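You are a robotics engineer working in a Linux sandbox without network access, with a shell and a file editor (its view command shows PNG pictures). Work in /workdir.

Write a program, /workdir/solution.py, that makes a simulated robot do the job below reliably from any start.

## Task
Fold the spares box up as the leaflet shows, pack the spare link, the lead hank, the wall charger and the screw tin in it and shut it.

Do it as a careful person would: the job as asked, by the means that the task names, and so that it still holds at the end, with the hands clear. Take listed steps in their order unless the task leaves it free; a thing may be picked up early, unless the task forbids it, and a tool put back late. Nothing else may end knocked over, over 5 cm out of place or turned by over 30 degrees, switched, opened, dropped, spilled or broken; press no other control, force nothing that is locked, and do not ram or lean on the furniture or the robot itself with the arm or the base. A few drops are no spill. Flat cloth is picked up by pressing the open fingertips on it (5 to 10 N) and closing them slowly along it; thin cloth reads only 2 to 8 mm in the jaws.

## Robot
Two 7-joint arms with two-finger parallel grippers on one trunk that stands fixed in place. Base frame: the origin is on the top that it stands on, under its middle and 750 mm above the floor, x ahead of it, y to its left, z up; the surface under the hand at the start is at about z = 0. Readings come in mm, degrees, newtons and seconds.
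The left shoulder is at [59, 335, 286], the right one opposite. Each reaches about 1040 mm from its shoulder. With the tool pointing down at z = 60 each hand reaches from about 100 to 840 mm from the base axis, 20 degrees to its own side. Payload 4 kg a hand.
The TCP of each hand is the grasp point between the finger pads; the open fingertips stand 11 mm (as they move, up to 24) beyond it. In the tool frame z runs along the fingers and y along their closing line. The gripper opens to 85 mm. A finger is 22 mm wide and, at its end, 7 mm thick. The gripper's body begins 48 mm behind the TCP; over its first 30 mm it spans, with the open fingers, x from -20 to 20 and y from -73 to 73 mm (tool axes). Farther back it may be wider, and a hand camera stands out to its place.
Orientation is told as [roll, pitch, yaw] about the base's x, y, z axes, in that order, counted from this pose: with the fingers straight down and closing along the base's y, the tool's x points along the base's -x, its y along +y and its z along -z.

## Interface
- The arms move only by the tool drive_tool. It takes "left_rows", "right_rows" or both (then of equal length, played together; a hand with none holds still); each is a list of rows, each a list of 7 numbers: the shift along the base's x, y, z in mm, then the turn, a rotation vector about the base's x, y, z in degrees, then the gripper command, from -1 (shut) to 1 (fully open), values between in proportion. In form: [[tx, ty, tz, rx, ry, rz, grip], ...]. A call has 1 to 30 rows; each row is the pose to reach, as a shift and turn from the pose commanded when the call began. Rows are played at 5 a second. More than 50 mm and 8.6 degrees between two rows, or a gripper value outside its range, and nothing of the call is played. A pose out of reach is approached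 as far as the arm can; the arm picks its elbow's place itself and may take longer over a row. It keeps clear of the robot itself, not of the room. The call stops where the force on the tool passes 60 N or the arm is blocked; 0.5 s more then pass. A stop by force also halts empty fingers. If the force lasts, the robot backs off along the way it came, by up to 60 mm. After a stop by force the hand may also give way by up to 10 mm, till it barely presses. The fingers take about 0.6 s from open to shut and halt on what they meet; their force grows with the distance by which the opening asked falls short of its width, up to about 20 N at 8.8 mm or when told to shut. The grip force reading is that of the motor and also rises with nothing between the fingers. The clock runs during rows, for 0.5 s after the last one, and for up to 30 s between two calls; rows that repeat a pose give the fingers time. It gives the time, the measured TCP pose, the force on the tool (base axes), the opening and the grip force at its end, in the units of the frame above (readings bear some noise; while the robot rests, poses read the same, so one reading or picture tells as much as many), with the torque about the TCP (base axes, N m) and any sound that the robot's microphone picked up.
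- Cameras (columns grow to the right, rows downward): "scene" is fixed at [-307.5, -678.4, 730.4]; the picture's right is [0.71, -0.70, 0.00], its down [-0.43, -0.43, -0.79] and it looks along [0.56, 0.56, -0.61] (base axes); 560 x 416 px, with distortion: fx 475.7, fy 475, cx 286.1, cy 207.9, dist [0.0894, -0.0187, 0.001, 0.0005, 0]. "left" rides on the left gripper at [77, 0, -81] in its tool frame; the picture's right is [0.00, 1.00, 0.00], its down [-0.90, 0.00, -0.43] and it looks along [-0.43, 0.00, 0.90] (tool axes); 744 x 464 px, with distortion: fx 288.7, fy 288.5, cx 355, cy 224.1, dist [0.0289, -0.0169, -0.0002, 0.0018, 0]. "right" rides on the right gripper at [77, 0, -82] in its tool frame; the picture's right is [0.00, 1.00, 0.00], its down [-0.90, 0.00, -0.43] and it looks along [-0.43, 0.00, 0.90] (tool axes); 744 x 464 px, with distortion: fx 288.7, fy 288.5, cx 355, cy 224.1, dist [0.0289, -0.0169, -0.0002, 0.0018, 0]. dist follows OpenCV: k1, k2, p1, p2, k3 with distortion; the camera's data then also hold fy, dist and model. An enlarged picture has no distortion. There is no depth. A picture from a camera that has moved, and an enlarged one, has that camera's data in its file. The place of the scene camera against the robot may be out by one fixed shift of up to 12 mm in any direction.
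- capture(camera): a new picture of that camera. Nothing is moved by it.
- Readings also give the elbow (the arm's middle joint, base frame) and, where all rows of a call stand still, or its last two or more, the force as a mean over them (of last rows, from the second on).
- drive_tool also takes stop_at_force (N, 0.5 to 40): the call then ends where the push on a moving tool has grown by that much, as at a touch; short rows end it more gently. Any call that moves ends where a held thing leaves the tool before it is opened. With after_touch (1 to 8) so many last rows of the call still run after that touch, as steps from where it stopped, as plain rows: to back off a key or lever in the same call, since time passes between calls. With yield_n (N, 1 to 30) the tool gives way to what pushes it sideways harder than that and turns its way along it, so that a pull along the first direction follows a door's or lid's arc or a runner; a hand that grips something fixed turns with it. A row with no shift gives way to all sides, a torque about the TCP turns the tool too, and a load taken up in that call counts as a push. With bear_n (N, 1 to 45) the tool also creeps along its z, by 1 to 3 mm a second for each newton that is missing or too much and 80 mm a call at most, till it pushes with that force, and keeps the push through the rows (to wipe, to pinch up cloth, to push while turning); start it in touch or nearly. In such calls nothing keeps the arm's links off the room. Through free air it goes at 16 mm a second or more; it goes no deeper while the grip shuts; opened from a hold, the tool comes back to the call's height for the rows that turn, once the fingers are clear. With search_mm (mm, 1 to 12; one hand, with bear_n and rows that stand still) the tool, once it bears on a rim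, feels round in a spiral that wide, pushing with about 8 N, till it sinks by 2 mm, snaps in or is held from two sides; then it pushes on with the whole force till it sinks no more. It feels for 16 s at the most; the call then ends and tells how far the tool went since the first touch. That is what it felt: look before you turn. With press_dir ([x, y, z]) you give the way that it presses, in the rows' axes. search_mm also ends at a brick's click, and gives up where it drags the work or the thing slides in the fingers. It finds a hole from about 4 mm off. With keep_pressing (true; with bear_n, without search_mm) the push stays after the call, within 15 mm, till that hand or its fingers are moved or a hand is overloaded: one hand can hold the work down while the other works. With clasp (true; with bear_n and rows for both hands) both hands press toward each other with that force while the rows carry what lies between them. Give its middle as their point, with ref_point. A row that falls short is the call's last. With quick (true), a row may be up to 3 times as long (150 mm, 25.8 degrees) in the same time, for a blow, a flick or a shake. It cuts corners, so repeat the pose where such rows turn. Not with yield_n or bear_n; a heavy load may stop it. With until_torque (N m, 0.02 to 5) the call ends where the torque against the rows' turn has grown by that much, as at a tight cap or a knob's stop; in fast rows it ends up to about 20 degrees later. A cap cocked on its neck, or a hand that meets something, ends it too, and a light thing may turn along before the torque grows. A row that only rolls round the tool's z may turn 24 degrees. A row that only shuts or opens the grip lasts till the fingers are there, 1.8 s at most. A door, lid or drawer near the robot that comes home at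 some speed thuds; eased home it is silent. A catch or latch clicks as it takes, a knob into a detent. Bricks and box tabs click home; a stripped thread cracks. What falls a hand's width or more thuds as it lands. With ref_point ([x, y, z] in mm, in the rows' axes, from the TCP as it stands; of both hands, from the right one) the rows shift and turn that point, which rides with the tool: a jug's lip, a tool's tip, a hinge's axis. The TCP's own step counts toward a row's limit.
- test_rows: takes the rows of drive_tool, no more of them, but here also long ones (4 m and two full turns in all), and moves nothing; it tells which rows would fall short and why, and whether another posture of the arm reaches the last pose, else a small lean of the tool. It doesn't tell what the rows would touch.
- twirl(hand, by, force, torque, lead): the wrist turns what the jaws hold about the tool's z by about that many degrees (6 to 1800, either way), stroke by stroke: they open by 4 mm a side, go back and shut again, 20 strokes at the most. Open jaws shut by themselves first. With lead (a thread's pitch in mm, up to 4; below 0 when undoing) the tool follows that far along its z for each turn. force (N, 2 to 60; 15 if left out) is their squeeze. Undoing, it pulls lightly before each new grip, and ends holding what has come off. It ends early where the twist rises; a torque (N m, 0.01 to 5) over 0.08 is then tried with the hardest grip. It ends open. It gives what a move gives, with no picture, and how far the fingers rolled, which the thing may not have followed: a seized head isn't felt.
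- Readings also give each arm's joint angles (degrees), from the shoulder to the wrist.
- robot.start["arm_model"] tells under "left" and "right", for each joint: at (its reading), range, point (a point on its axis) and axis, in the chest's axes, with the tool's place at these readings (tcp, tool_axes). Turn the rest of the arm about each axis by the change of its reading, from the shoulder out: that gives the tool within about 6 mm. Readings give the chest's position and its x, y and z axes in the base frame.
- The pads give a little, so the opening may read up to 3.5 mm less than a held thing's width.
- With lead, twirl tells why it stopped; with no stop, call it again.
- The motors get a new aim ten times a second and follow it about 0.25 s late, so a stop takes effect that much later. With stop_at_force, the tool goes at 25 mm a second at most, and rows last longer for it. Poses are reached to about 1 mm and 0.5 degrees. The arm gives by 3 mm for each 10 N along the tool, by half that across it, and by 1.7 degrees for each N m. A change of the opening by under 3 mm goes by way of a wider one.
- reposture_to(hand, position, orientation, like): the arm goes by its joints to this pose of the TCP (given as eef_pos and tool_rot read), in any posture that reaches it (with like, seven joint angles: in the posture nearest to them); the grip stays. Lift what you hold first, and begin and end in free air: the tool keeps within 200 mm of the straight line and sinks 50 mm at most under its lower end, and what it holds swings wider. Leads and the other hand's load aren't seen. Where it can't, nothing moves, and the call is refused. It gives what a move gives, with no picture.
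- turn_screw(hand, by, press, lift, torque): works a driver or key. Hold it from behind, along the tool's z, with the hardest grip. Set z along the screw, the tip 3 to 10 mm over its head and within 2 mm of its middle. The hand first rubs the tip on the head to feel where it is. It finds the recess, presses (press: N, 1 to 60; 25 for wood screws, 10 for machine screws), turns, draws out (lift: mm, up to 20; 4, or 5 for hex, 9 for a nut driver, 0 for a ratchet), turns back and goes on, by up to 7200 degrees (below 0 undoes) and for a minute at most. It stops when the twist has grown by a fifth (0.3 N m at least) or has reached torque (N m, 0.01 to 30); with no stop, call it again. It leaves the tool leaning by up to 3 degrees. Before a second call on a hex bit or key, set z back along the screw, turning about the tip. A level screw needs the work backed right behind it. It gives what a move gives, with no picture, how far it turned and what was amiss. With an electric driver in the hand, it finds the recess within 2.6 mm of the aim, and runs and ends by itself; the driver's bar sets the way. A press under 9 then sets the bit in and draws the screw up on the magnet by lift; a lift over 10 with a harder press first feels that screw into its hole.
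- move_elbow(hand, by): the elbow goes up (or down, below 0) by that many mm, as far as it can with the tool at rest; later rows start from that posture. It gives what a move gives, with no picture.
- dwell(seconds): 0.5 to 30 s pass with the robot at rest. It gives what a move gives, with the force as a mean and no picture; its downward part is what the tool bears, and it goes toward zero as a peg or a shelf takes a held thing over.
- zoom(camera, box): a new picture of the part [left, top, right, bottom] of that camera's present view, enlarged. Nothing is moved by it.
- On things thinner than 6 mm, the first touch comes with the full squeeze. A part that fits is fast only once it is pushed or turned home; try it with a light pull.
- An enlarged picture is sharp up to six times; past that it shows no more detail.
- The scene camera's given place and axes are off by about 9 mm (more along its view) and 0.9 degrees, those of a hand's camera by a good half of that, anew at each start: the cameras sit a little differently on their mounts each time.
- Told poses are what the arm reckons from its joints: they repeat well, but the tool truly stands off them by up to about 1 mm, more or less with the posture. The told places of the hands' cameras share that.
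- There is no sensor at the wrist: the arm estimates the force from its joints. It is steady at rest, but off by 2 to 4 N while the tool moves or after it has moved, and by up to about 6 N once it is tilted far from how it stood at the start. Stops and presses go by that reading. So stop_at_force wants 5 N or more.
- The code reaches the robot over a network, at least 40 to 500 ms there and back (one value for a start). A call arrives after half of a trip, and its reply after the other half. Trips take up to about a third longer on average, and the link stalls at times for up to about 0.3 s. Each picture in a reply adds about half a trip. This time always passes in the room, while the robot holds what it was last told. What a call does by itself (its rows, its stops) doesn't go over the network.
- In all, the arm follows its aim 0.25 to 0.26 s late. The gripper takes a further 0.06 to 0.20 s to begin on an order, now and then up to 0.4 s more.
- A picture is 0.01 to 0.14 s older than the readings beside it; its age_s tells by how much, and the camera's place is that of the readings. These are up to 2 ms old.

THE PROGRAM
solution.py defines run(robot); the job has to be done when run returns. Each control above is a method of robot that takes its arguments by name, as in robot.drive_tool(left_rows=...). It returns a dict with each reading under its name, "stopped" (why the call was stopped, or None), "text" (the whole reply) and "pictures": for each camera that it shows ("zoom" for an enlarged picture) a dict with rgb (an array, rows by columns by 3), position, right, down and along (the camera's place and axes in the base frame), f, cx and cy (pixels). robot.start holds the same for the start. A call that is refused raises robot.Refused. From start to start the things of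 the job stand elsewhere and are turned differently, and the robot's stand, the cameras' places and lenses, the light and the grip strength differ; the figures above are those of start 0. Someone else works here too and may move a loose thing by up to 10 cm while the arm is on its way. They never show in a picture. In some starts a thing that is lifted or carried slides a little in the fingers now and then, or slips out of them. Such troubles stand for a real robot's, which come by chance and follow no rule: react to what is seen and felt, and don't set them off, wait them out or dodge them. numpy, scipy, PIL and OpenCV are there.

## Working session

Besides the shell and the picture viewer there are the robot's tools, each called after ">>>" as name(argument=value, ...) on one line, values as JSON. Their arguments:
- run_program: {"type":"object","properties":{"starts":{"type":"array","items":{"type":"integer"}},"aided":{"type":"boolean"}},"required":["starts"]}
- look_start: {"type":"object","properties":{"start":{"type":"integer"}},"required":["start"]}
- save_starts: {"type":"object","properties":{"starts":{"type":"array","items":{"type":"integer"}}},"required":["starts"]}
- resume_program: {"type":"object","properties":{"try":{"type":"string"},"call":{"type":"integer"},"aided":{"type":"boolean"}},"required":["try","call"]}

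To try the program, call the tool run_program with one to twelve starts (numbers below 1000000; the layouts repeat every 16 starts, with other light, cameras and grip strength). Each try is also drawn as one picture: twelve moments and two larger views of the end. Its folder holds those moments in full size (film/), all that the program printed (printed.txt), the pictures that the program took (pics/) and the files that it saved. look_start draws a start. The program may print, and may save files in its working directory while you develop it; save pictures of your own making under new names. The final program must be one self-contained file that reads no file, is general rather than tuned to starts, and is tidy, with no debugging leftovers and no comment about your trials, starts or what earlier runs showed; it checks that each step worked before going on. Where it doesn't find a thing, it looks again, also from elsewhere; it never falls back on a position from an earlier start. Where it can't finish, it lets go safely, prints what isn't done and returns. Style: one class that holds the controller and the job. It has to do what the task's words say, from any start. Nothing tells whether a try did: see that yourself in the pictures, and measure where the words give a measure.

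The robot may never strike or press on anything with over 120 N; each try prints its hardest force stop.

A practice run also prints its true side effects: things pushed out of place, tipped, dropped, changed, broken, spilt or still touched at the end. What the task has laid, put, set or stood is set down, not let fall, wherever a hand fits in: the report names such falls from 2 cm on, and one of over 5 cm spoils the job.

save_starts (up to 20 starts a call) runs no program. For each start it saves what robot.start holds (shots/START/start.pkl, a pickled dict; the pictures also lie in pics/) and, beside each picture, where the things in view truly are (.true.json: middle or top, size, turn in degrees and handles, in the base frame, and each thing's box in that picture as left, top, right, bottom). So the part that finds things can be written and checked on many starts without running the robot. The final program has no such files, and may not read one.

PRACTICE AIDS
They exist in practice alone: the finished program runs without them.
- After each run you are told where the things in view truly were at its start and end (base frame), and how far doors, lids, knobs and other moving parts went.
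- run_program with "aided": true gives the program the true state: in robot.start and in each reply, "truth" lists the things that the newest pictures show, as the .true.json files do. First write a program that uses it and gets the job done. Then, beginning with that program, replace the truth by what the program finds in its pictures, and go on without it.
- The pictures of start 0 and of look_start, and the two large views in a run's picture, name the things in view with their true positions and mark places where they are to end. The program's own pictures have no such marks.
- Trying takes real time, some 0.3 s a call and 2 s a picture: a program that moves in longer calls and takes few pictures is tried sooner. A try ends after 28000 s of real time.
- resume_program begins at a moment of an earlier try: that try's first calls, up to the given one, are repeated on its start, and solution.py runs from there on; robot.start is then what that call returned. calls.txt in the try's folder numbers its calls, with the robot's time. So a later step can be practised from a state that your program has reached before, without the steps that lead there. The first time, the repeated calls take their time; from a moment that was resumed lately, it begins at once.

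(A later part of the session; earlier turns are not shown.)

View /workdir/dev/seq.png

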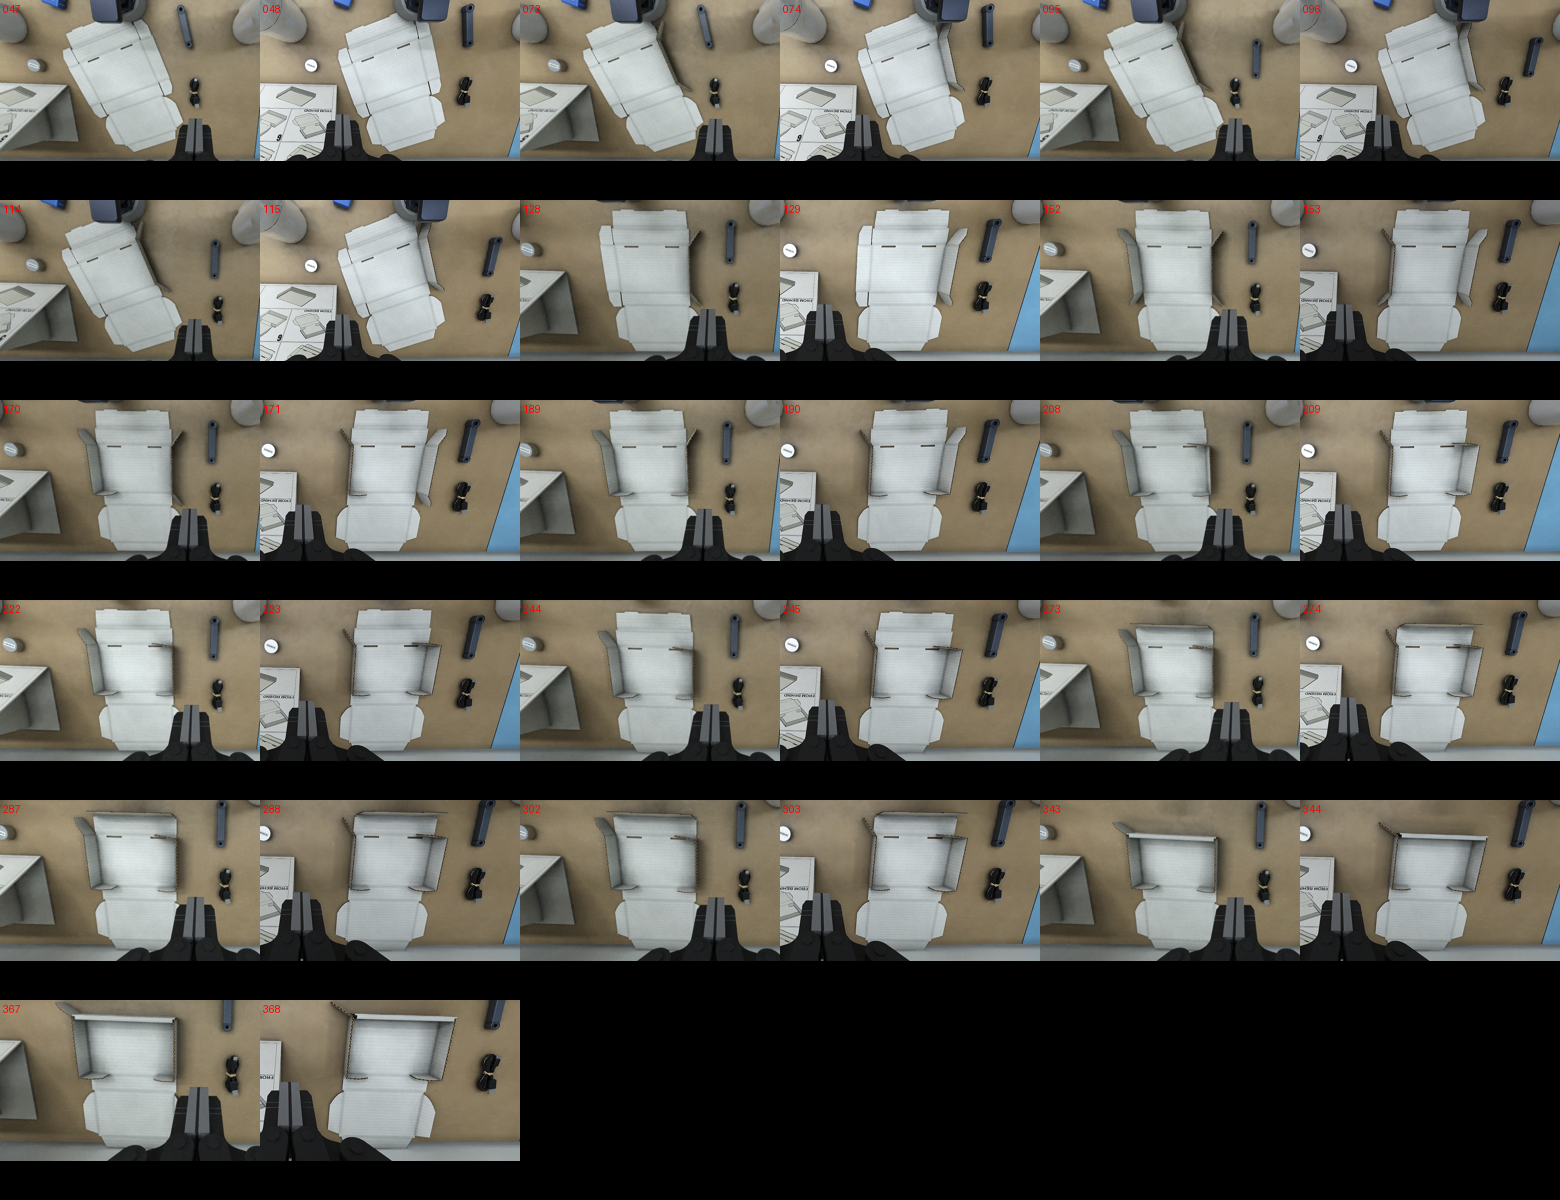

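View /workdir/dev/ends.png

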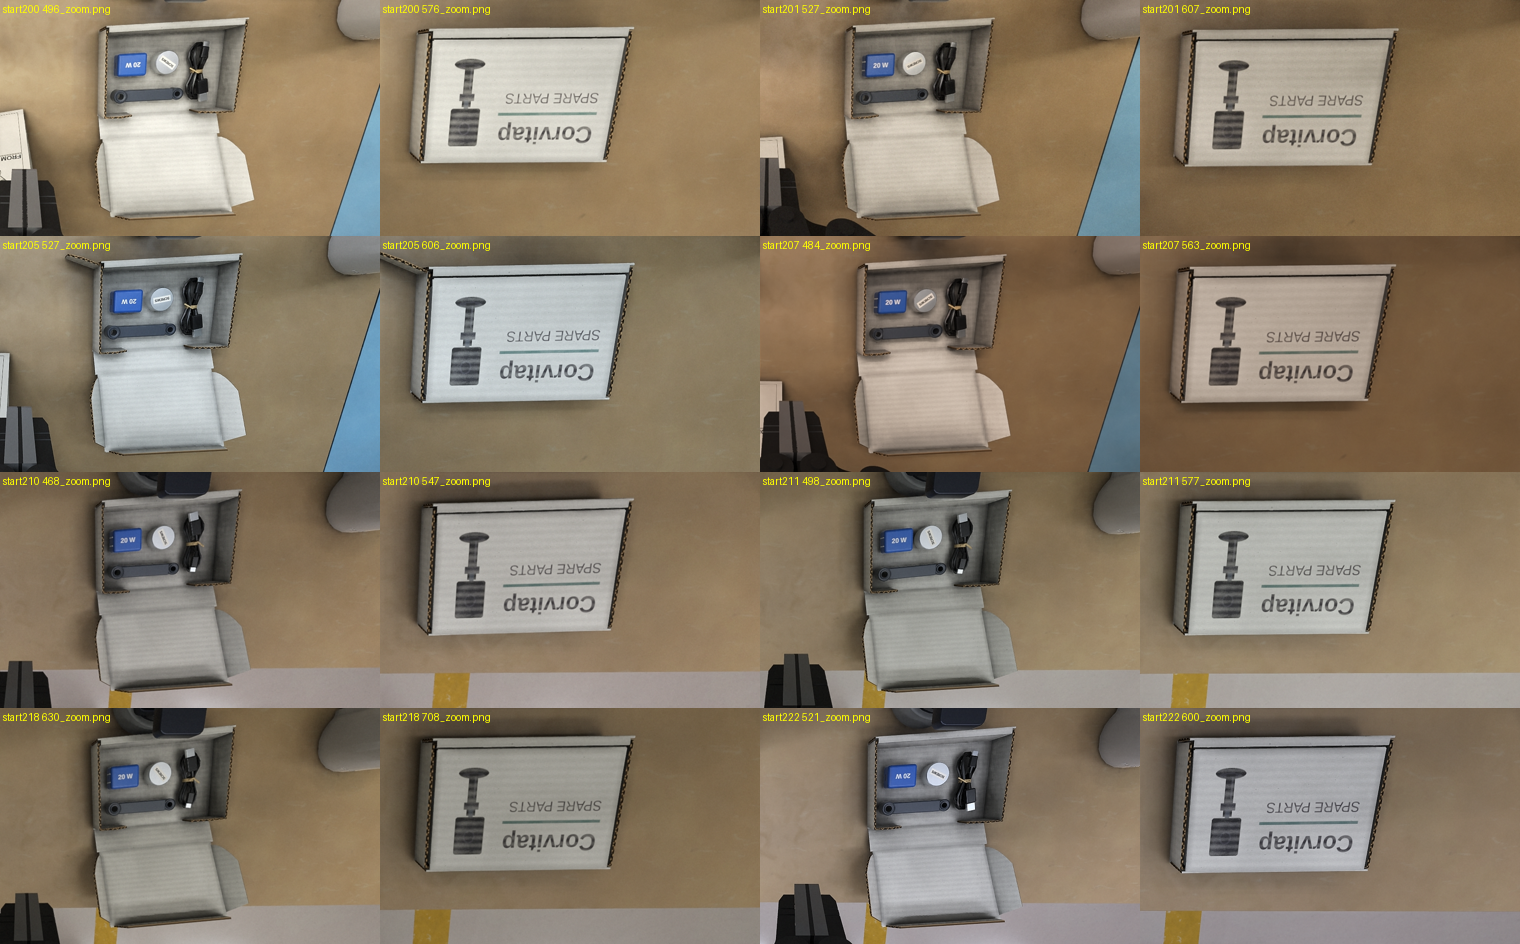

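```bash
cd /workdir; ls src; cat src/b_see.py; cat dev/replay132.py
```

```text
a_head.py
b_model.py
b_see.py
c_ctl.py
d_ops.py
e_things.py
f_look.py
g_job.py
s110.py
s132.py
t1.py
t10.py
t10b.py
t10c.py
t11.py
t12.py
t2.py
t3.py
t4.py
t5.py
t6.py
t7.py
t8.py
t9.py
z_dev.py


# A picture without distortion, its camera's place and axes (right, down, along), and maps of how
# much each pixel looks like white card and like the brown table.
View = namedtuple('View', 'hand rgb position axes f centre white brown')


def colour_balance(hand, picture):
    """The gains and the power of the colours that give the table and the blank on it their own."""
    view = make_view(hand, picture, (1 / TABLE_COLOUR, 1))
    pixels = from_above(view, cv2.blur(view.rgb, (3, 3)), cells(*BLANK_AREA, 3), 0).reshape(-1, 3) + 1
    pixels = pixels[(pixels[:, 0] > np.median(pixels[:, 0]) / 2) & (pixels[:, 2] < 1.3 * pixels[:, 0])]
    pale = np.uint8(190 * pixels[:, 2] / pixels[:, 0])
    is_card = pale > cv2.threshold(pale, 0, 1, cv2.THRESH_OTSU)[0]
    table, card = np.median(pixels[~is_card], axis=0), np.median(pixels[is_card], axis=0)
    contrast = card[2] / card[0] * table[0] / table[2]
    return table[1] / table, np.clip(np.log(CARD_CONTRAST) / np.log(contrast), 0.7, 1.4)


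def make_view(hand, picture, balance):
    rgb, f, centre = picture['rgb'], picture['f'], np.array([picture['cx'], picture['cy']])
    if picture.get('dist') is not None:
        lens, plain = (np.array([[f, 0, centre[0]], [0, fy, centre[1]], [0, 0, 1]]) for fy in (picture['fy'], f))
        rgb = cv2.undistort(rgb, lens, np.array(picture['dist']), None, plain)
    gains, power = balance
    green = rgb[..., 1:2] + 1.0
    rgb = np.float32(green * TABLE_COLOUR * ((rgb + 1.0) * gains / green) ** power - 1)
    red, _, blue = cv2.split(cv2.GaussianBlur(rgb, (0, 0), 0.6))
    pale = (blue + 1) / (red + 1)
    lit = np.clip((red - 35) / 30, 0, 1)
    white = lit * np.interp(pale, (0.72, 0.97, 1.1, 1.25), (0, 1, 1, 0)).astype(np.float32)
    brown = lit * np.interp(pale, (0.74, 0.81), (1, 0)).astype(np.float32)
    axes = np.array([picture[name] for name in ('right', 'down', 'along')])
    return View(hand, rgb, np.array(picture['position']), axes, f, centre, white, brown)


def remounted(view, error):
    """The view with its camera shifted and turned, along and about its own axes."""
    return view._replace(position=view.position + error[:3] @ view.axes, axes=turn(error[3:]) @ view.axes)


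def project(view, points):
    ahead = (points - view.position) @ view.axes.T
    return view.centre + view.f * ahead[..., :2] / np.maximum(ahead[..., 2:], 1)


def sample(image, pixels):
    pixels = np.clip(pixels, -9, 9999).astype(np.float32)
    return cv2.remap(image, pixels[..., 0], pixels[..., 1], cv2.INTER_LINEAR)


def shows_card(view, frames, pixels):
    """Which pixels should show a face of the card, and neither a cut edge nor what lies behind."""
    normals = (PLANES[..., :3] @ frames[0].transpose(0, 2, 1)).transpose(1, 0, 2)
    offsets = PLANES[..., 3].T + (normals * (frames[1] - view.position)).sum(-1)
    rays = np.insert(pixels - view.centre, 2, view.f, axis=1) @ view.axes
    slopes = (normals @ rays.T + 1e-9).astype(np.float32)
    depths = offsets[..., None].astype(np.float32) / slopes
    entries = np.where(slopes < 0, depths, 0)
    first = entries.max(0)
    first[first >= np.where(slopes > 0, depths, np.inf).min(0)] = np.inf
    panel, each = first.argmin(0), np.arange(len(rays))
    return np.isfinite(first[panel, each]) & (PLANES[panel, entries[:, panel, each].argmax(0), 4] > 0)


def mark_points(frames, marks, along=0):
    panel = marks[:, 0].astype(int)
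    return np.einsum('nij,nj->ni', frames[0][panel], marks[:, 1:4] + along * marks[:, 4:]) + frames[1][panel]


def match_edges(view, frames, marks, reach):
    """Seek, within reach of each mark where the white should end, the pixel where it does.

    Gives those marks, the directions out of the white, the pixels found and how clear each is (below 0: it is not there)."""
    pixels = project(view, mark_points(frames, marks))
    out = spin(project(view, mark_points(frames, marks, 0.5)) - pixels, 90)
    out /= np.linalg.norm(out, axis=1, keepdims=True) + 1e-9
    keep = np.flatnonzero(((pixels > 3) & (pixels < np.subtract(view.white.shape[::-1], 4))).all(1))
    for step in (0.15, 1.5):
        inner, outer = (shows_card(view, frames, pixels[keep] + side * step * out[keep]) for side in (-1, 1))
        out[keep[outer]] *= -1
        keep = keep[inner != outer]
    if not len(keep):
        return marks[keep], out[keep], pixels[keep], np.zeros(0)
    marks, pixels, out = marks[keep], pixels[keep], out[keep]
    offsets = np.arange(-reach - 2, reach + 2.1, 0.5)
    white, brown = (sample(image, pixels[:, None] + offsets[:, None] * out[:, None]) for image in (view.white, view.brown))
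    falls = np.maximum(white[:, :-1] - white[:, 1:], 0)
    best = ((white[:, :-8] - white[:, 8:]) * (1 - 0.6 * (offsets[4:-4] / reach) ** 2)).argmax(1)
    window = np.take_along_axis(falls, best[:, None] + np.arange(8), 1)
    found = offsets[best] + 0.25 + window @ np.arange(8) / 2 / (window.sum(1) + 1e-6)
    clear = np.clip(3 * (white[:, :-8] - white[:, 8:])[np.arange(len(best)), best] - 0.2, 0, 1) * (1 - 0.6 * np.minimum((found / reach) ** 2, 1))
    inside = offsets < 0
    missing = np.maximum(brown[:, inside].mean(1), 0.4 * white[:, inside].mean(1))
    return marks, out, pixels + found[:, None] * out, clear - (1 - clear) * missing


def card_score(views, box, angles, marks=MARKS, reach=3):
    """The clearness of all edges that the views should show with the box like this."""
    frames = panel_frames(angles, box)
    return np.concatenate([match_edges(view, frames, marks, reach)[3] for view in views])


def fit_card(views, box, angles, reaches, slip=100.0, loose=(), shift=0.0):
    """Fit the box to the edges in the views: its pose as far as it may slip, the angles of its loose
    creases, and the errors of the cameras' mounts as far as they may shift."""
    spread = np.array([*[slip] * 3, *[3 * (name in loose) for name in CREASES], *([shift] * 3 + [shift / 10] * 3) * len(HANDS)])
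    start, free = np.array([*box, *angles.values(), *np.zeros(6 * len(HANDS))]), spread > 0

    def state(steps):
        values = start.copy()
        values[free] += steps * spread[free]
        return values[:3], dict(zip(CREASES, values[3:])), dict(zip(HANDS, values[3 + len(CREASES):].reshape(-1, 6)))

    def scene(steps):
        box, angles, errors = state(steps)
        return panel_frames(angles, box), [remounted(view, errors[view.hand]) if shift else view for view in views]

    def misses(steps):
        frames, seen = scene(steps)
        return np.concatenate([((project(view, mark_points(frames, marks)) - found) * out).sum(1) * (clear > 0.25) * clear
                               for view, (marks, out, found, clear) in zip(seen, matches)])

    steps = np.zeros(free.sum())
    for reach in reaches:
        frames, seen = scene(steps)
        matches = [match_edges(view, frames, MARKS, reach) for view in seen]
        now = misses(steps)
        slopes = np.column_stack([(misses(steps + nudge) - now) / 1e-4 for nudge in 1e-4 * np.eye(len(steps))])
        change = np.zeros_like(steps)
        for scale in reach * np.array([1, 0.6, 0.4, 0.25, 0.25, 0.2]):      # Gauss-Newton with ever less heed to outliers
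            weighted = slopes.T / (1 + ((now + slopes @ change) / scale) ** 2) ** 2 / 4
            change = -np.linalg.solve(weighted @ slopes + np.eye(len(steps)), weighted @ now + steps)
        steps += change
    return state(steps)


def read_box(views, box, angles, hoped, loose):
    """The box's pose, its crease angles and how well they fit, found from a rough pose, the former angles
    and those hoped for. These creases, and any whose panels are not where they should be, are tried at all angles."""
    def refined(box, angles, reaches=(8, 6, 4, 3)):
        box, angles, _ = fit_card(views, box, angles, reaches, loose=loose)
        return card_score(views, box, angles).sum(), box, angles

    guesses = [angles, {**angles, **hoped}][:1 + bool(hoped)]
    best = max((refined(fit_card(views, box, guess, (32, 24, 16, 10))[0], guess) for guess in guesses), key=lambda fit: fit[0])
    for _ in range(3):
        before = best[0]
        for names, choices in (bend for bend in BENDS if bend[0][0] in loose):
            score, box, angles = best
            clear = card_score(views, box, angles, MARKS[np.isin(MARKS[:, 0], carried_by(names[0]))])
            if names[0] in hoped or (clear < -0.1).sum() > 4 + 0.15 * (clear > 0.4).sum():
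                tries = [{**angles, **dict(zip(names, choice))} for choice in choices]
                other = refined(box, max(tries, key=lambda bent: card_score(views, box, bent, MARKS[::3], 5).sum()))
                doubt = 10 + min(5 * abs(other[2]['lid'] - angles['lid']), 80)     # a bent lid looks much like a raised back wall
                best = other if other[0] > score + doubt else best
        if best[0] == before:
            break
    _, box, angles = refined(*best[1:], (4, 3))
    return box, angles, card_score(views, box, angles).mean()


def cells(middle, half, cell):
    """The points of a map from above: rows run along x and columns along y."""
    return np.stack(np.meshgrid(*[m + np.arange(-(h // cell), h // cell + 1.0) * cell for m, h in zip(middle, half)], indexing='ij'), -1)


def from_above(view, image, points, z):
    """An image as it would lie on these points of the plane at height z."""
    return sample(image, project(view, np.insert(points, 2, z, axis=2)))


def stamp(outlines, angle, cell, margin):
    """A map, laid out like those from above, of how deep each cell lies in the turned outlines (below 0 outside)."""
    half = int((max(np.linalg.norm(outline, axis=1).max() for outline in outlines) + margin) / cell) + 1
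    fine = np.zeros((6 * half + 3,) * 2, np.uint8)
    for outline in outlines:
        cv2.fillConvexPoly(fine, np.int32(16 * (spin(outline, angle)[:, ::-1] * 3 / cell + 3 * half + 1)), 1, shift=4)
    inner, outer = (cv2.distanceTransform(image, cv2.DIST_L2, 5)[1::3, 1::3] for image in (fine, 1 - fine))
    return (inner - outer) * cell / 3


def best_place(scores, angles, middle, cell):
    """The pose at which maps of scores, one for each angle, are highest, and that score."""
    scores = np.array(scores)
    k, *at = np.unravel_index(scores.argmax(), scores.shape)
    return np.array([*(middle + (at - np.array(scores.shape[1:]) // 2) * cell), angles[k]]), scores.max()


def slide(image, kernel):
    return cv2.filter2D(image, -1, kernel.astype(np.float32), borderType=cv2.BORDER_CONSTANT)


def seek_box(views, angles, turns):
    """Roughly where on the table the card lies, turned one of these ways."""
    cell = 4
    card = np.mean([from_above(view, view.white - view.brown, cells(*TABLE, cell), CARD) for view in views], axis=0)
    depths = [stamp([panel[:, :2] for panel in panels(angles)], angle, cell, 16) for angle in turns]
    return best_place([slide(card, np.interp(depth, (-16, -4, 4, 16), (0, -1, 1, 0.1))) for depth in depths], turns, TABLE[0], cell)[0]


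def thing_maps(view, name, points):
    """Maps from above of how much the view has the thing's colour, and of edges like those round it.

    An edge that faces the camera lies at the thing's foot, any other at its top."""
    look, cell = LOOKS[name], points[1, 0, 0] - points[0, 0, 0]
    level = np.median(view.rgb[::4, ::4, 1][view.brown[::4, ::4] > 0.9])
    edges = 0
    for z, facing in zip(look.heights, (1, -1)):
        rgb = cv2.GaussianBlur(from_above(view, view.rgb, points, z), (0, 0), max(0.6, 1.2 / cell)) + 1
        slope = np.stack(np.gradient(np.log(rgb + 0.15 * level) @ look.against, cell), -1)
        steep = np.linalg.norm(slope, axis=-1, keepdims=True)
        edges += slope * steep / (steep ** 2 + look.faint ** 2) * (facing * (slope * (view.position[:2] - points)).sum(-1, keepdims=True) > 0)
    colour = np.interp(rgb[..., 2] / rgb[..., 0], look.blue, (0, 1, 1, 0)) * np.interp(rgb[..., 1] / level, look.light, (0, 1, 1, 0))
    return np.float32([colour, edges[..., 0], edges[..., 1]]) * cv2.erode(np.uint8(rgb.max(2) > 2), np.ones((5, 5)))


def match_thing(views, name, middle, half, cell, angles):
    """The pose at which the views show a thing best, and how well."""
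    points, look = cells(middle, half, cell), LOOKS[name]
    maps = [thing_maps(view, name, points) for view in views]
    patch, scores = cells((0, 0), [THINGS[name][0][0] / 2 + 12] * 2, cell), []
    for angle in angles:
        away = np.min([outside(patch, (*spin((u, 0), angle), angle), np.subtract(look.size, 2 * look.radius))
                       for u in look.parts], axis=0) - look.radius
        core, rim = away < -2, np.exp(-(away / max(cell, 1.5)) ** 2)
        spots = sum(np.exp(-(np.linalg.norm(patch - spin((u, 0), angle), axis=-1) / 2.5) ** 2) for u in look.spots)
        kernels = [core / core.sum() - 0.5 * spots / max(np.sum(spots), 1e-6), *np.gradient(away, cell) * rim / rim.sum()]
        found = [np.maximum(colour, 0) * np.maximum(along_x + along_y, 0) for colour, along_x, along_y in
                 ([slide(*pair) for pair in zip(images, kernels)] for images in maps)]
        scores.append(np.linalg.norm(found, axis=0))
    return best_place(scores, angles, np.array(middle), cell)


def seek_thing(views, name, middle, half):
    """The likeliest pose of a thing within an area, and how clearly it shows there (from 1 on, beyond doubt)."""
    turns = THINGS[name][0][0] != THINGS[name][0][1]
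    pose, _ = match_thing(views, name, middle, half, 3, range(0, 180, 8) if turns else [0])
    pose, score = match_thing(views, name, pose[:2], (70, 70), 1, pose[2] + np.arange(-6, 7, 2) if turns else [0])
    return pose, score / LOOKS[name].least


def bare_table(views, box, cell):
    """A map from above of where any of the views sees the table or the flat blank on it."""
    points = cells(*TABLE, cell)
    blank = np.any([outside(from_base(points, box), (*(outline.min(0) + outline.max(0)) / 2, 0), np.ptp(outline, axis=0)) < 4
                    for outline in OUTLINES], axis=0)
    return np.max([blank, *[from_above(view, view.brown, points, 0) for view in views]], axis=0)


def seek_edge(views, box):
    """How far ahead the table ends."""
    cell = 2
    x, y = np.moveaxis(cells(*TABLE, cell), -1, 0)
    share = bare_table(views, box, cell)[:, np.abs(y[0]) < SHOULDER[1]].mean(1)
    return x[np.argmax((share < 0.15) & (x[:, 0] > box[0])), 0]


def seek_leaflet(views, box, edge):
    """The leaflet's pose, or None. It shows as a long white edge on the table that ends in a corner."""
    cell = 3
    points, patch, table = cells(*TABLE, cell), cells((0, 0), (170, 170), cell), bare_table(views, box, cell)
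    white = np.max([from_above(view, view.white, points, 0) for view in views], axis=0) * (1 - table)
    x, y = np.moveaxis(points, -1, 0)
    free = (np.hypot(x - SHOULDER[0], np.abs(y) - SHOULDER[1]) > 160) & (x < edge - 30)     # the arms are white too
    best, top = None, 0.4
    for side, angle in itertools.product((1, -1), range(0, 360, 2)):
        def share(image, inward, along):
            """The mean of a map over a strip that is measured from the corner."""
            strip = outside(patch, (*spin((np.mean(inward), side * np.mean(along)), angle), angle), (np.ptp(inward), np.ptp(along)))
            weights = np.clip(0.5 - strip / cell, 0, 1)
            return slide(image, weights / weights.sum())

        scores = free * share(white, (0, 9), (0, 165)) * share(table, (-9, 0), (0, 165)) * share(table, (0, 9), (-30, 0))
        corner, score = best_place([scores], [angle], TABLE[0], cell)
        pose = np.array([*to_base(np.multiply(LEAFLET[:2], (0.5, side / 2)), corner), angle])
        if score > top and np.abs(spin(np.diag(LEAFLET[:2]), angle)[:, 0]).sum() / 2 + pose[0] < edge + 30:
            score *= (1 - table)[outside(points, pose, LEAFLET) < 0].sum() * cell ** 2 / np.prod(LEAFLET[:2])
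            best, top = (pose, score) if score > top else (best, top)
    return best
import sys,json,glob
sys.path.insert(0,'/workdir')
from solution import *
from PIL import Image
np.set_printoptions(suppress=True,precision=1,linewidth=200)
d='/workdir/runs/094_start132'
def load(f):
    p=json.load(open(f[:-3]+'json')); p['rgb']=np.array(Image.open(f).convert('RGB')); return p
fs=[f for f in sorted(glob.glob(d+'/pics/*.png'),key=lambda f:int(f.split('/')[-1].split('_')[0])) if not f.split('/')[-1].startswith('000') and 'scene' not in f]
kind=[f.split('_')[-1][:-4] for f in fs]
bal={h:colour_balance(h,load(fs[kind.index(h)])) for h in HANDS}
V=lambda k,h=None: make_view(h or kind[k],load(fs[k]),bal[h or kind[k]])
z=kind.index('zoom'); ang=dict.fromkeys(CREASES,0.)
views=[V(k) for k in range(4)]
box,_,_=fit_card(views,seek_box(views,ang,range(-180,180,4)),ang,(16,12,8,5,3),shift=5)
box,_,m=fit_card([V(k) for k in range(4,z-2)],box,ang,(24,16,12,8,8,5,5,3,3),shift=5)
home=fit_card([remounted(V(z+i,h),m[h]) for i,h in enumerate(HANDS)],box,ang,(12,8,5,3,3),slip=0,shift=3)[2]
vs=[remounted(v,m[v.hand]) for v in views]
edge=seek_edge(vs[:2],box); leaf=seek_leaflet(vs,box,edge); print(box,edge,leaf)
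pairs=[k for k in range(len(fs)-1) if kind[k]==kind[k+1]=='zoom'][-7:]
W=lambda k:[remounted(V(k+i,h),m[h]+home[h]) for i,h in enumerate(HANDS)]
ang.update(TRAY); ang.update({'left lid wing':46,'right lid wing':46,'lid flap':90})
loose={'left lid wing','right lid wing','lid flap'}; st={}
for k in pairs:
    n=int(fs[k].split('/')[-1][:3])
    hoped={487:{'back wall':22,'lid':2},505:{'back wall':37,'lid':2},541:{**SHUT,'lid':72},566:{**SHUT,'lid':72},586:SHUT}.get(n,{})
    loose|=set(hoped)
    box,ang,q=max((read_box(W(k),np.array(r,float),ang,hoped,loose) for r in (box,(165,35,0),(200,35,0))),key=lambda r:r[2])
    print(n,box,'%.2f'%q,{k:round(float(v),1) for k,v in ang.items() if k in loose})
    st[n]=(box.tolist(),{k:float(v) for k,v in ang.items()})
json.dump(dict(bal={h:[b[0].tolist(),float(b[1])] for h,b in bal.items()},mounts={h:x.tolist() for h,x in m.items()},home={h:x.tolist() for h,x in home.items()},edge=float(edge),leaf=leaf.tolist(),st=st),open('/workdir/dev/s132.json','w'))
```

```bash
cd /workdir; cat src/g_job.py; cat src/f_look.py
```

```text
    # ------------------------------------------------------------------ the job

    def back_off(self):
        """After trouble: put down what is held, free the fingers and take both hands away."""
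        widths = {hand: self.state[hand + '_gripper_width'] for hand in HANDS}
        if self.load and widths[self.load] > 1:
            try:
                self.set_down(self.load, 10)
            except Slipped:
                pass
        for hand in sorted(HANDS, key=widths.get, reverse=True):    # a hand that holds the box down leaves last
            if self.aim[hand][2] < self.height + 40 and widths[hand] > 1:
                on_card = not self.load and self.box is not None and outside(self.aim[hand], self.box, (400, 2 * SIDE + 40)) < 0
                self.go(hand, [changed(self.measured(hand), opening=min(widths[hand] + (36 if on_card else 11), 85))] * 4)
            if self.aim[hand][2] < self.height + 40:
                self.go(hand, [changed(self.aim[hand], z=max(self.aim[hand][2] + 30, self.height))])
        self.load = None
        self.go_home()

    def until(self, what, done, act, tries=5):
        """Look, and act until the look shows that the step is done."""
        troubled = False
        for attempt in range(tries + 1):
            try:
                if troubled:
                    self.back_off()
                troubled = False
                self.see()
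                if done():
                    return
                if attempt < tries:
                    act(attempt)
            except (Trouble, self.robot.Refused) as trouble:
                print(f'While trying to {what}: {trouble}.')
                troubled = True
        raise Trouble(f'could not {what}')

    def stage(self, x, facing=0):
        """The box pose to start from when a place for some work is sought."""
        y = 35.0
        if self.leaflet is not None and self.leaflet[0] > 0:
            near = np.abs(self.leaflet[1]) - LEAFLET[1] / 2
            y = -np.sign(self.leaflet[1]) * max(y, 180 - near)
        return np.array([min(x, self.wall_x - 274), y, facing], float)

    def fold(self, name, least, work, wanted):
        """Work on a crease until it stays bent by an angle."""
        def act(attempt):
            for side in SIDES if name == 'front wall' else ():      # the sides must stand square for the roll
                self.move_box(self.box, [side])
                self.see()
            self.perform(work(attempt), wanted)

        def bend():
            """The crease next to it counts too, as far as it moves the same edge."""
            beside = {'inner wall': self.angles['wall top'], 'back wall': self.angles['lid'] * LID / (WALL + LID)}
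            return self.angles[name] + beside.get(name, 0)

        self.until(f'fold the {name}', lambda: bend() >= least, act)

    def fold_tray(self):
        self.see()
        wanted = self.stage(222, 0 if abs(wrap(self.box[2])) < 90 else 180)
        order = sorted(SIDES, key=lambda name: not self.cast(self.choices(self.side_work(name)), self.box, 2))
        for name in order:
            self.fold(f'{name} side', 74, lambda attempt: self.side_work(name, attempt), wanted)
        for name in order[::-1]:
            self.fold(f'{name} back ear', 80, lambda _: self.ear_work(SIGN[name], 1), wanted)
            self.fold(f'{name} front ear', 55, lambda _: self.ear_work(SIGN[name], -1), wanted)
        self.fold('inner wall', 55, self.curl_work, wanted)
        self.fold('front wall', 84, self.roll_work, wanted)
        self.angles.update(TRAY)
        self.loose.clear()

    def fold_lid(self):
        wanted = self.stage(min(160, self.edge_x - 208))
        for name in SIDES:
            self.fold(f'{name} lid wing', 35, lambda attempt: self.wing_work(name, attempt), wanted)
        self.fold('lid flap', 60, self.flap_work, wanted)

    def pack(self):
        for name in THINGS:
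            self.until(f'pack the {name}', lambda: name in self.things and self.fits(name, self.things[name], 0),
                       lambda _: self.carry(name, self.places_in_box(name)), 8)
            self.packed.append(name)

    def fits(self, name, pose, margin):
        """Whether a thing at this pose lies in the tray, clear of its walls and of what is packed."""
        balls = thing_balls(name, pose)
        inside = (np.abs(from_base(balls, self.box) - (2, 0)) + balls[:, 3:] < (END - 2 - margin, SIDE - margin)).all()
        return inside and all(gaps(balls, thing_balls(other, self.things[other])) > margin - 8 for other in self.packed)

    def places_in_box(self, name):
        """A thing's own place in the box or, if something has come to lie there, the nearest free ones."""
        own = THINGS[name][1]
        places = sorted(itertools.product(range(-34, 40, 8), range(-70, 71, 10), (0, 90)), key=lambda place: np.hypot(*np.subtract(place, own)[:2]))
        goals = [(*to_base(place[:2], self.box), self.box[2] + place[2], CARD) for place in (own, *places)]
        return goals[:1] if self.fits(name, goals[0], 4) else [goal for goal in goals if self.fits(name, goal, 9)][:12]

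    def shut(self):
        def slope():
            return self.angles['back wall'] + self.angles['lid']

        def act(_):
            if slope() > 140:
                self.perform(self.close_work(), self.stage(215))
                self.state = self.robot.dwell(seconds=8)      # a lid that will not stay down rises meanwhile
            else:
                self.perform(self.tuck_work(), self.stage(215))

        self.fold('back wall', 12, self.lift_work, self.stage(175))
        self.height = TRAVEL_Z + 65
        self.fold('back wall', 29, self.raise_work, self.stage(165))
        self.until('shut the lid', lambda: self.angles['back wall'] > 83 and slope() > 176, act, 8)

    def do(self):
        """Do the whole job, or let go and tell what is left."""
        steps = [('find the box', self.survey), ('fold the tray', self.fold_tray), ("fold the lid's wings and flap", self.fold_lid),
                 ('pack the things', self.pack), ('shut the box', self.shut)]
        try:
            while steps:
                steps[0][1]()
                steps.pop(0)
            print('The box is folded, packed and shut.')
        except Exception as trouble:      # whatever has gone wrong, the hands must not stay in the work
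            print(f'Giving up: {trouble}. Not done: {", ".join(step for step, _ in steps)}.')
            with contextlib.suppress(Trouble):
                self.back_off()


def run(robot):
    BoxJob(robot).do()

    # ------------------------------------------------------------------ looking

    def to_view(self, hand, picture):
        if hand not in self.balances:
            self.balances[hand] = colour_balance(hand, picture)
        at_home = np.abs(self.aim[hand] - self.home(hand)).max() < 2
        return remounted(make_view(hand, picture, self.balances[hand]), self.mounts[hand] + at_home * self.home_errors[hand])

    def view(self, hand):
        return self.to_view(hand, self.robot.capture(camera=hand)['pictures'][hand])

    def views_from(self, place):
        for hand in HANDS:
            self.travel(hand, self.home(hand, place))
        return [self.view(hand) for hand in HANDS]

    def box_view(self, view):
        """A view enlarged round the box."""
        raised_lid = [(END, side * SIDE, WALL + LID) for side in (1, -1) if 'lid' in self.loose]
        pixels = project(view, to_base(np.vstack([*panels(self.angles), *panels({**self.angles, **self.hoped}), *raised_lid]), self.box))
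        part = np.clip([pixels.min(0) - 20, pixels.max(0) + 20], 0, view.white.shape[::-1])
        return self.to_view(view.hand, self.robot.zoom(camera=view.hand, box=part.astype(int).ravel().tolist())['pictures']['zoom'])

    def survey(self):
        """Find the blank, the end of the table and the leaflet, and learn how the cameras sit."""
        farthest = max(self.aim[hand][0] for hand in HANDS)
        for hand in HANDS:
            self.go(hand, [changed(self.aim[hand], z=max(self.aim[hand][2], HOME[2]))])
        self.go_home()
        views = []
        for place in LOOKOUTS:
            views += self.views_from(place)
            box, _, errors = fit_card(views, seek_box(views, self.angles, range(-180, 180, 4)), self.angles, (16, 12, 8, 5, 3), shift=5)
            if len(views) > 2 and card_score([remounted(view, errors[view.hand]) for view in views], box, self.angles).mean() > 0.4:
                break
        else:
            raise Trouble('the flat blank is not to be seen')
        self.box = box
        self.see_room(views, farthest)
        self.calibrate()
        self.see_room([remounted(view, self.mounts[view.hand]) for view in views], farthest)

    def see_room(self, views, farthest):
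        """A wall stands at the table's end, unless a hand has been beyond it."""
        self.edge_x = seek_edge(views[:2], self.box)
        self.wall_x = self.edge_x + 14 if self.edge_x > farthest else np.inf
        self.leaflet = seek_leaflet(views, self.box, self.edge_x)

    def calibrate(self):
        """Close views of the blank from three sides tell its pose and the errors of the cameras' mounts.
        What is left of the errors at the waiting places is told by a view of it from there."""
        views = []
        for hand, yaw in itertools.product(HANDS, (0, 120, 240)):
            poses = np.array([(x, self.box[1] + y, 190, SIGN[hand] * yaw, 0, 0, 0) for y in (0, 30, -30, 60, -60) for x in (200, 230, 170)])
            rooms = np.minimum(self.room(hand, poses), 20)
            if rooms.max() > 5:
                self.make_way(hand, [poses[rooms.argmax()]])
                self.travel(hand, poses[rooms.argmax()])
                views.append(self.view(hand))
        self.box, _, self.mounts = fit_card(views, self.box, self.angles, (24, 16, 12, 8, 8, 5, 5, 3, 3), shift=5)
        self.go_home()
        views = [self.box_view(view) for view in self.views_from(HOME)]
        self.home_errors = fit_card(views, self.box, self.angles, (12, 8, 5, 3, 3), slip=0, shift=3)[2]

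    def see(self):
        """Look at the box and at the things that are not packed, unless nothing has moved since the last look."""
        self.go_home()
        if self.state is not self.seen:
            views = self.views_from(HOME)
            self.see_box(views)
            self.see_things(views)
            self.go_home()
            self.seen = self.state

    def see_box(self, views):
        """Seek the box where it was, then all over the table, then from elsewhere."""
        box, angles, fit = read_box([self.box_view(view) for view in views], self.box, self.angles, self.hoped, self.loose)
        for place in LOOKOUTS:
            if fit < 0.45:
                views = self.views_from(place)
                rough = seek_box(views, self.angles, self.box[2] + np.arange(-180, 180, 4))
                other = read_box(views, rough, self.angles, self.hoped, self.loose)
                box, angles, fit = other if other[2] > fit + 0.1 else (box, angles, fit)
        if fit < 0.25:
            raise Trouble('the box is not to be seen')
        self.box, self.angles, self.hoped = box, angles, {}

    def see_things(self, views):
        """Seek the things that are not packed; those that do not show clearly are sought from elsewhere."""
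        self.things = {name: self.things[name] for name in self.packed}
        best = {name: FAINT for name in THINGS if name not in self.packed}
        for place in LOOKOUTS:
            missing = [name for name in best if best[name] < 1]
            views = self.views_from(place) if missing and place is not HOME else views
            for name in missing:
                pose, clear = seek_thing(views, name, *WORK_AREA)
                if clear > best[name]:
                    self.things[name], best[name] = pose, clear
        self.doubtful = [name for name in best if best[name] < 1]

    def check_box(self, hand):
        """With a hand over the box, make sure that it still lies where it was seen."""
        if card_score([self.view(hand)], self.box, self.angles, reach=12).mean() < 0.22:
            raise Trouble('the box has moved')
```

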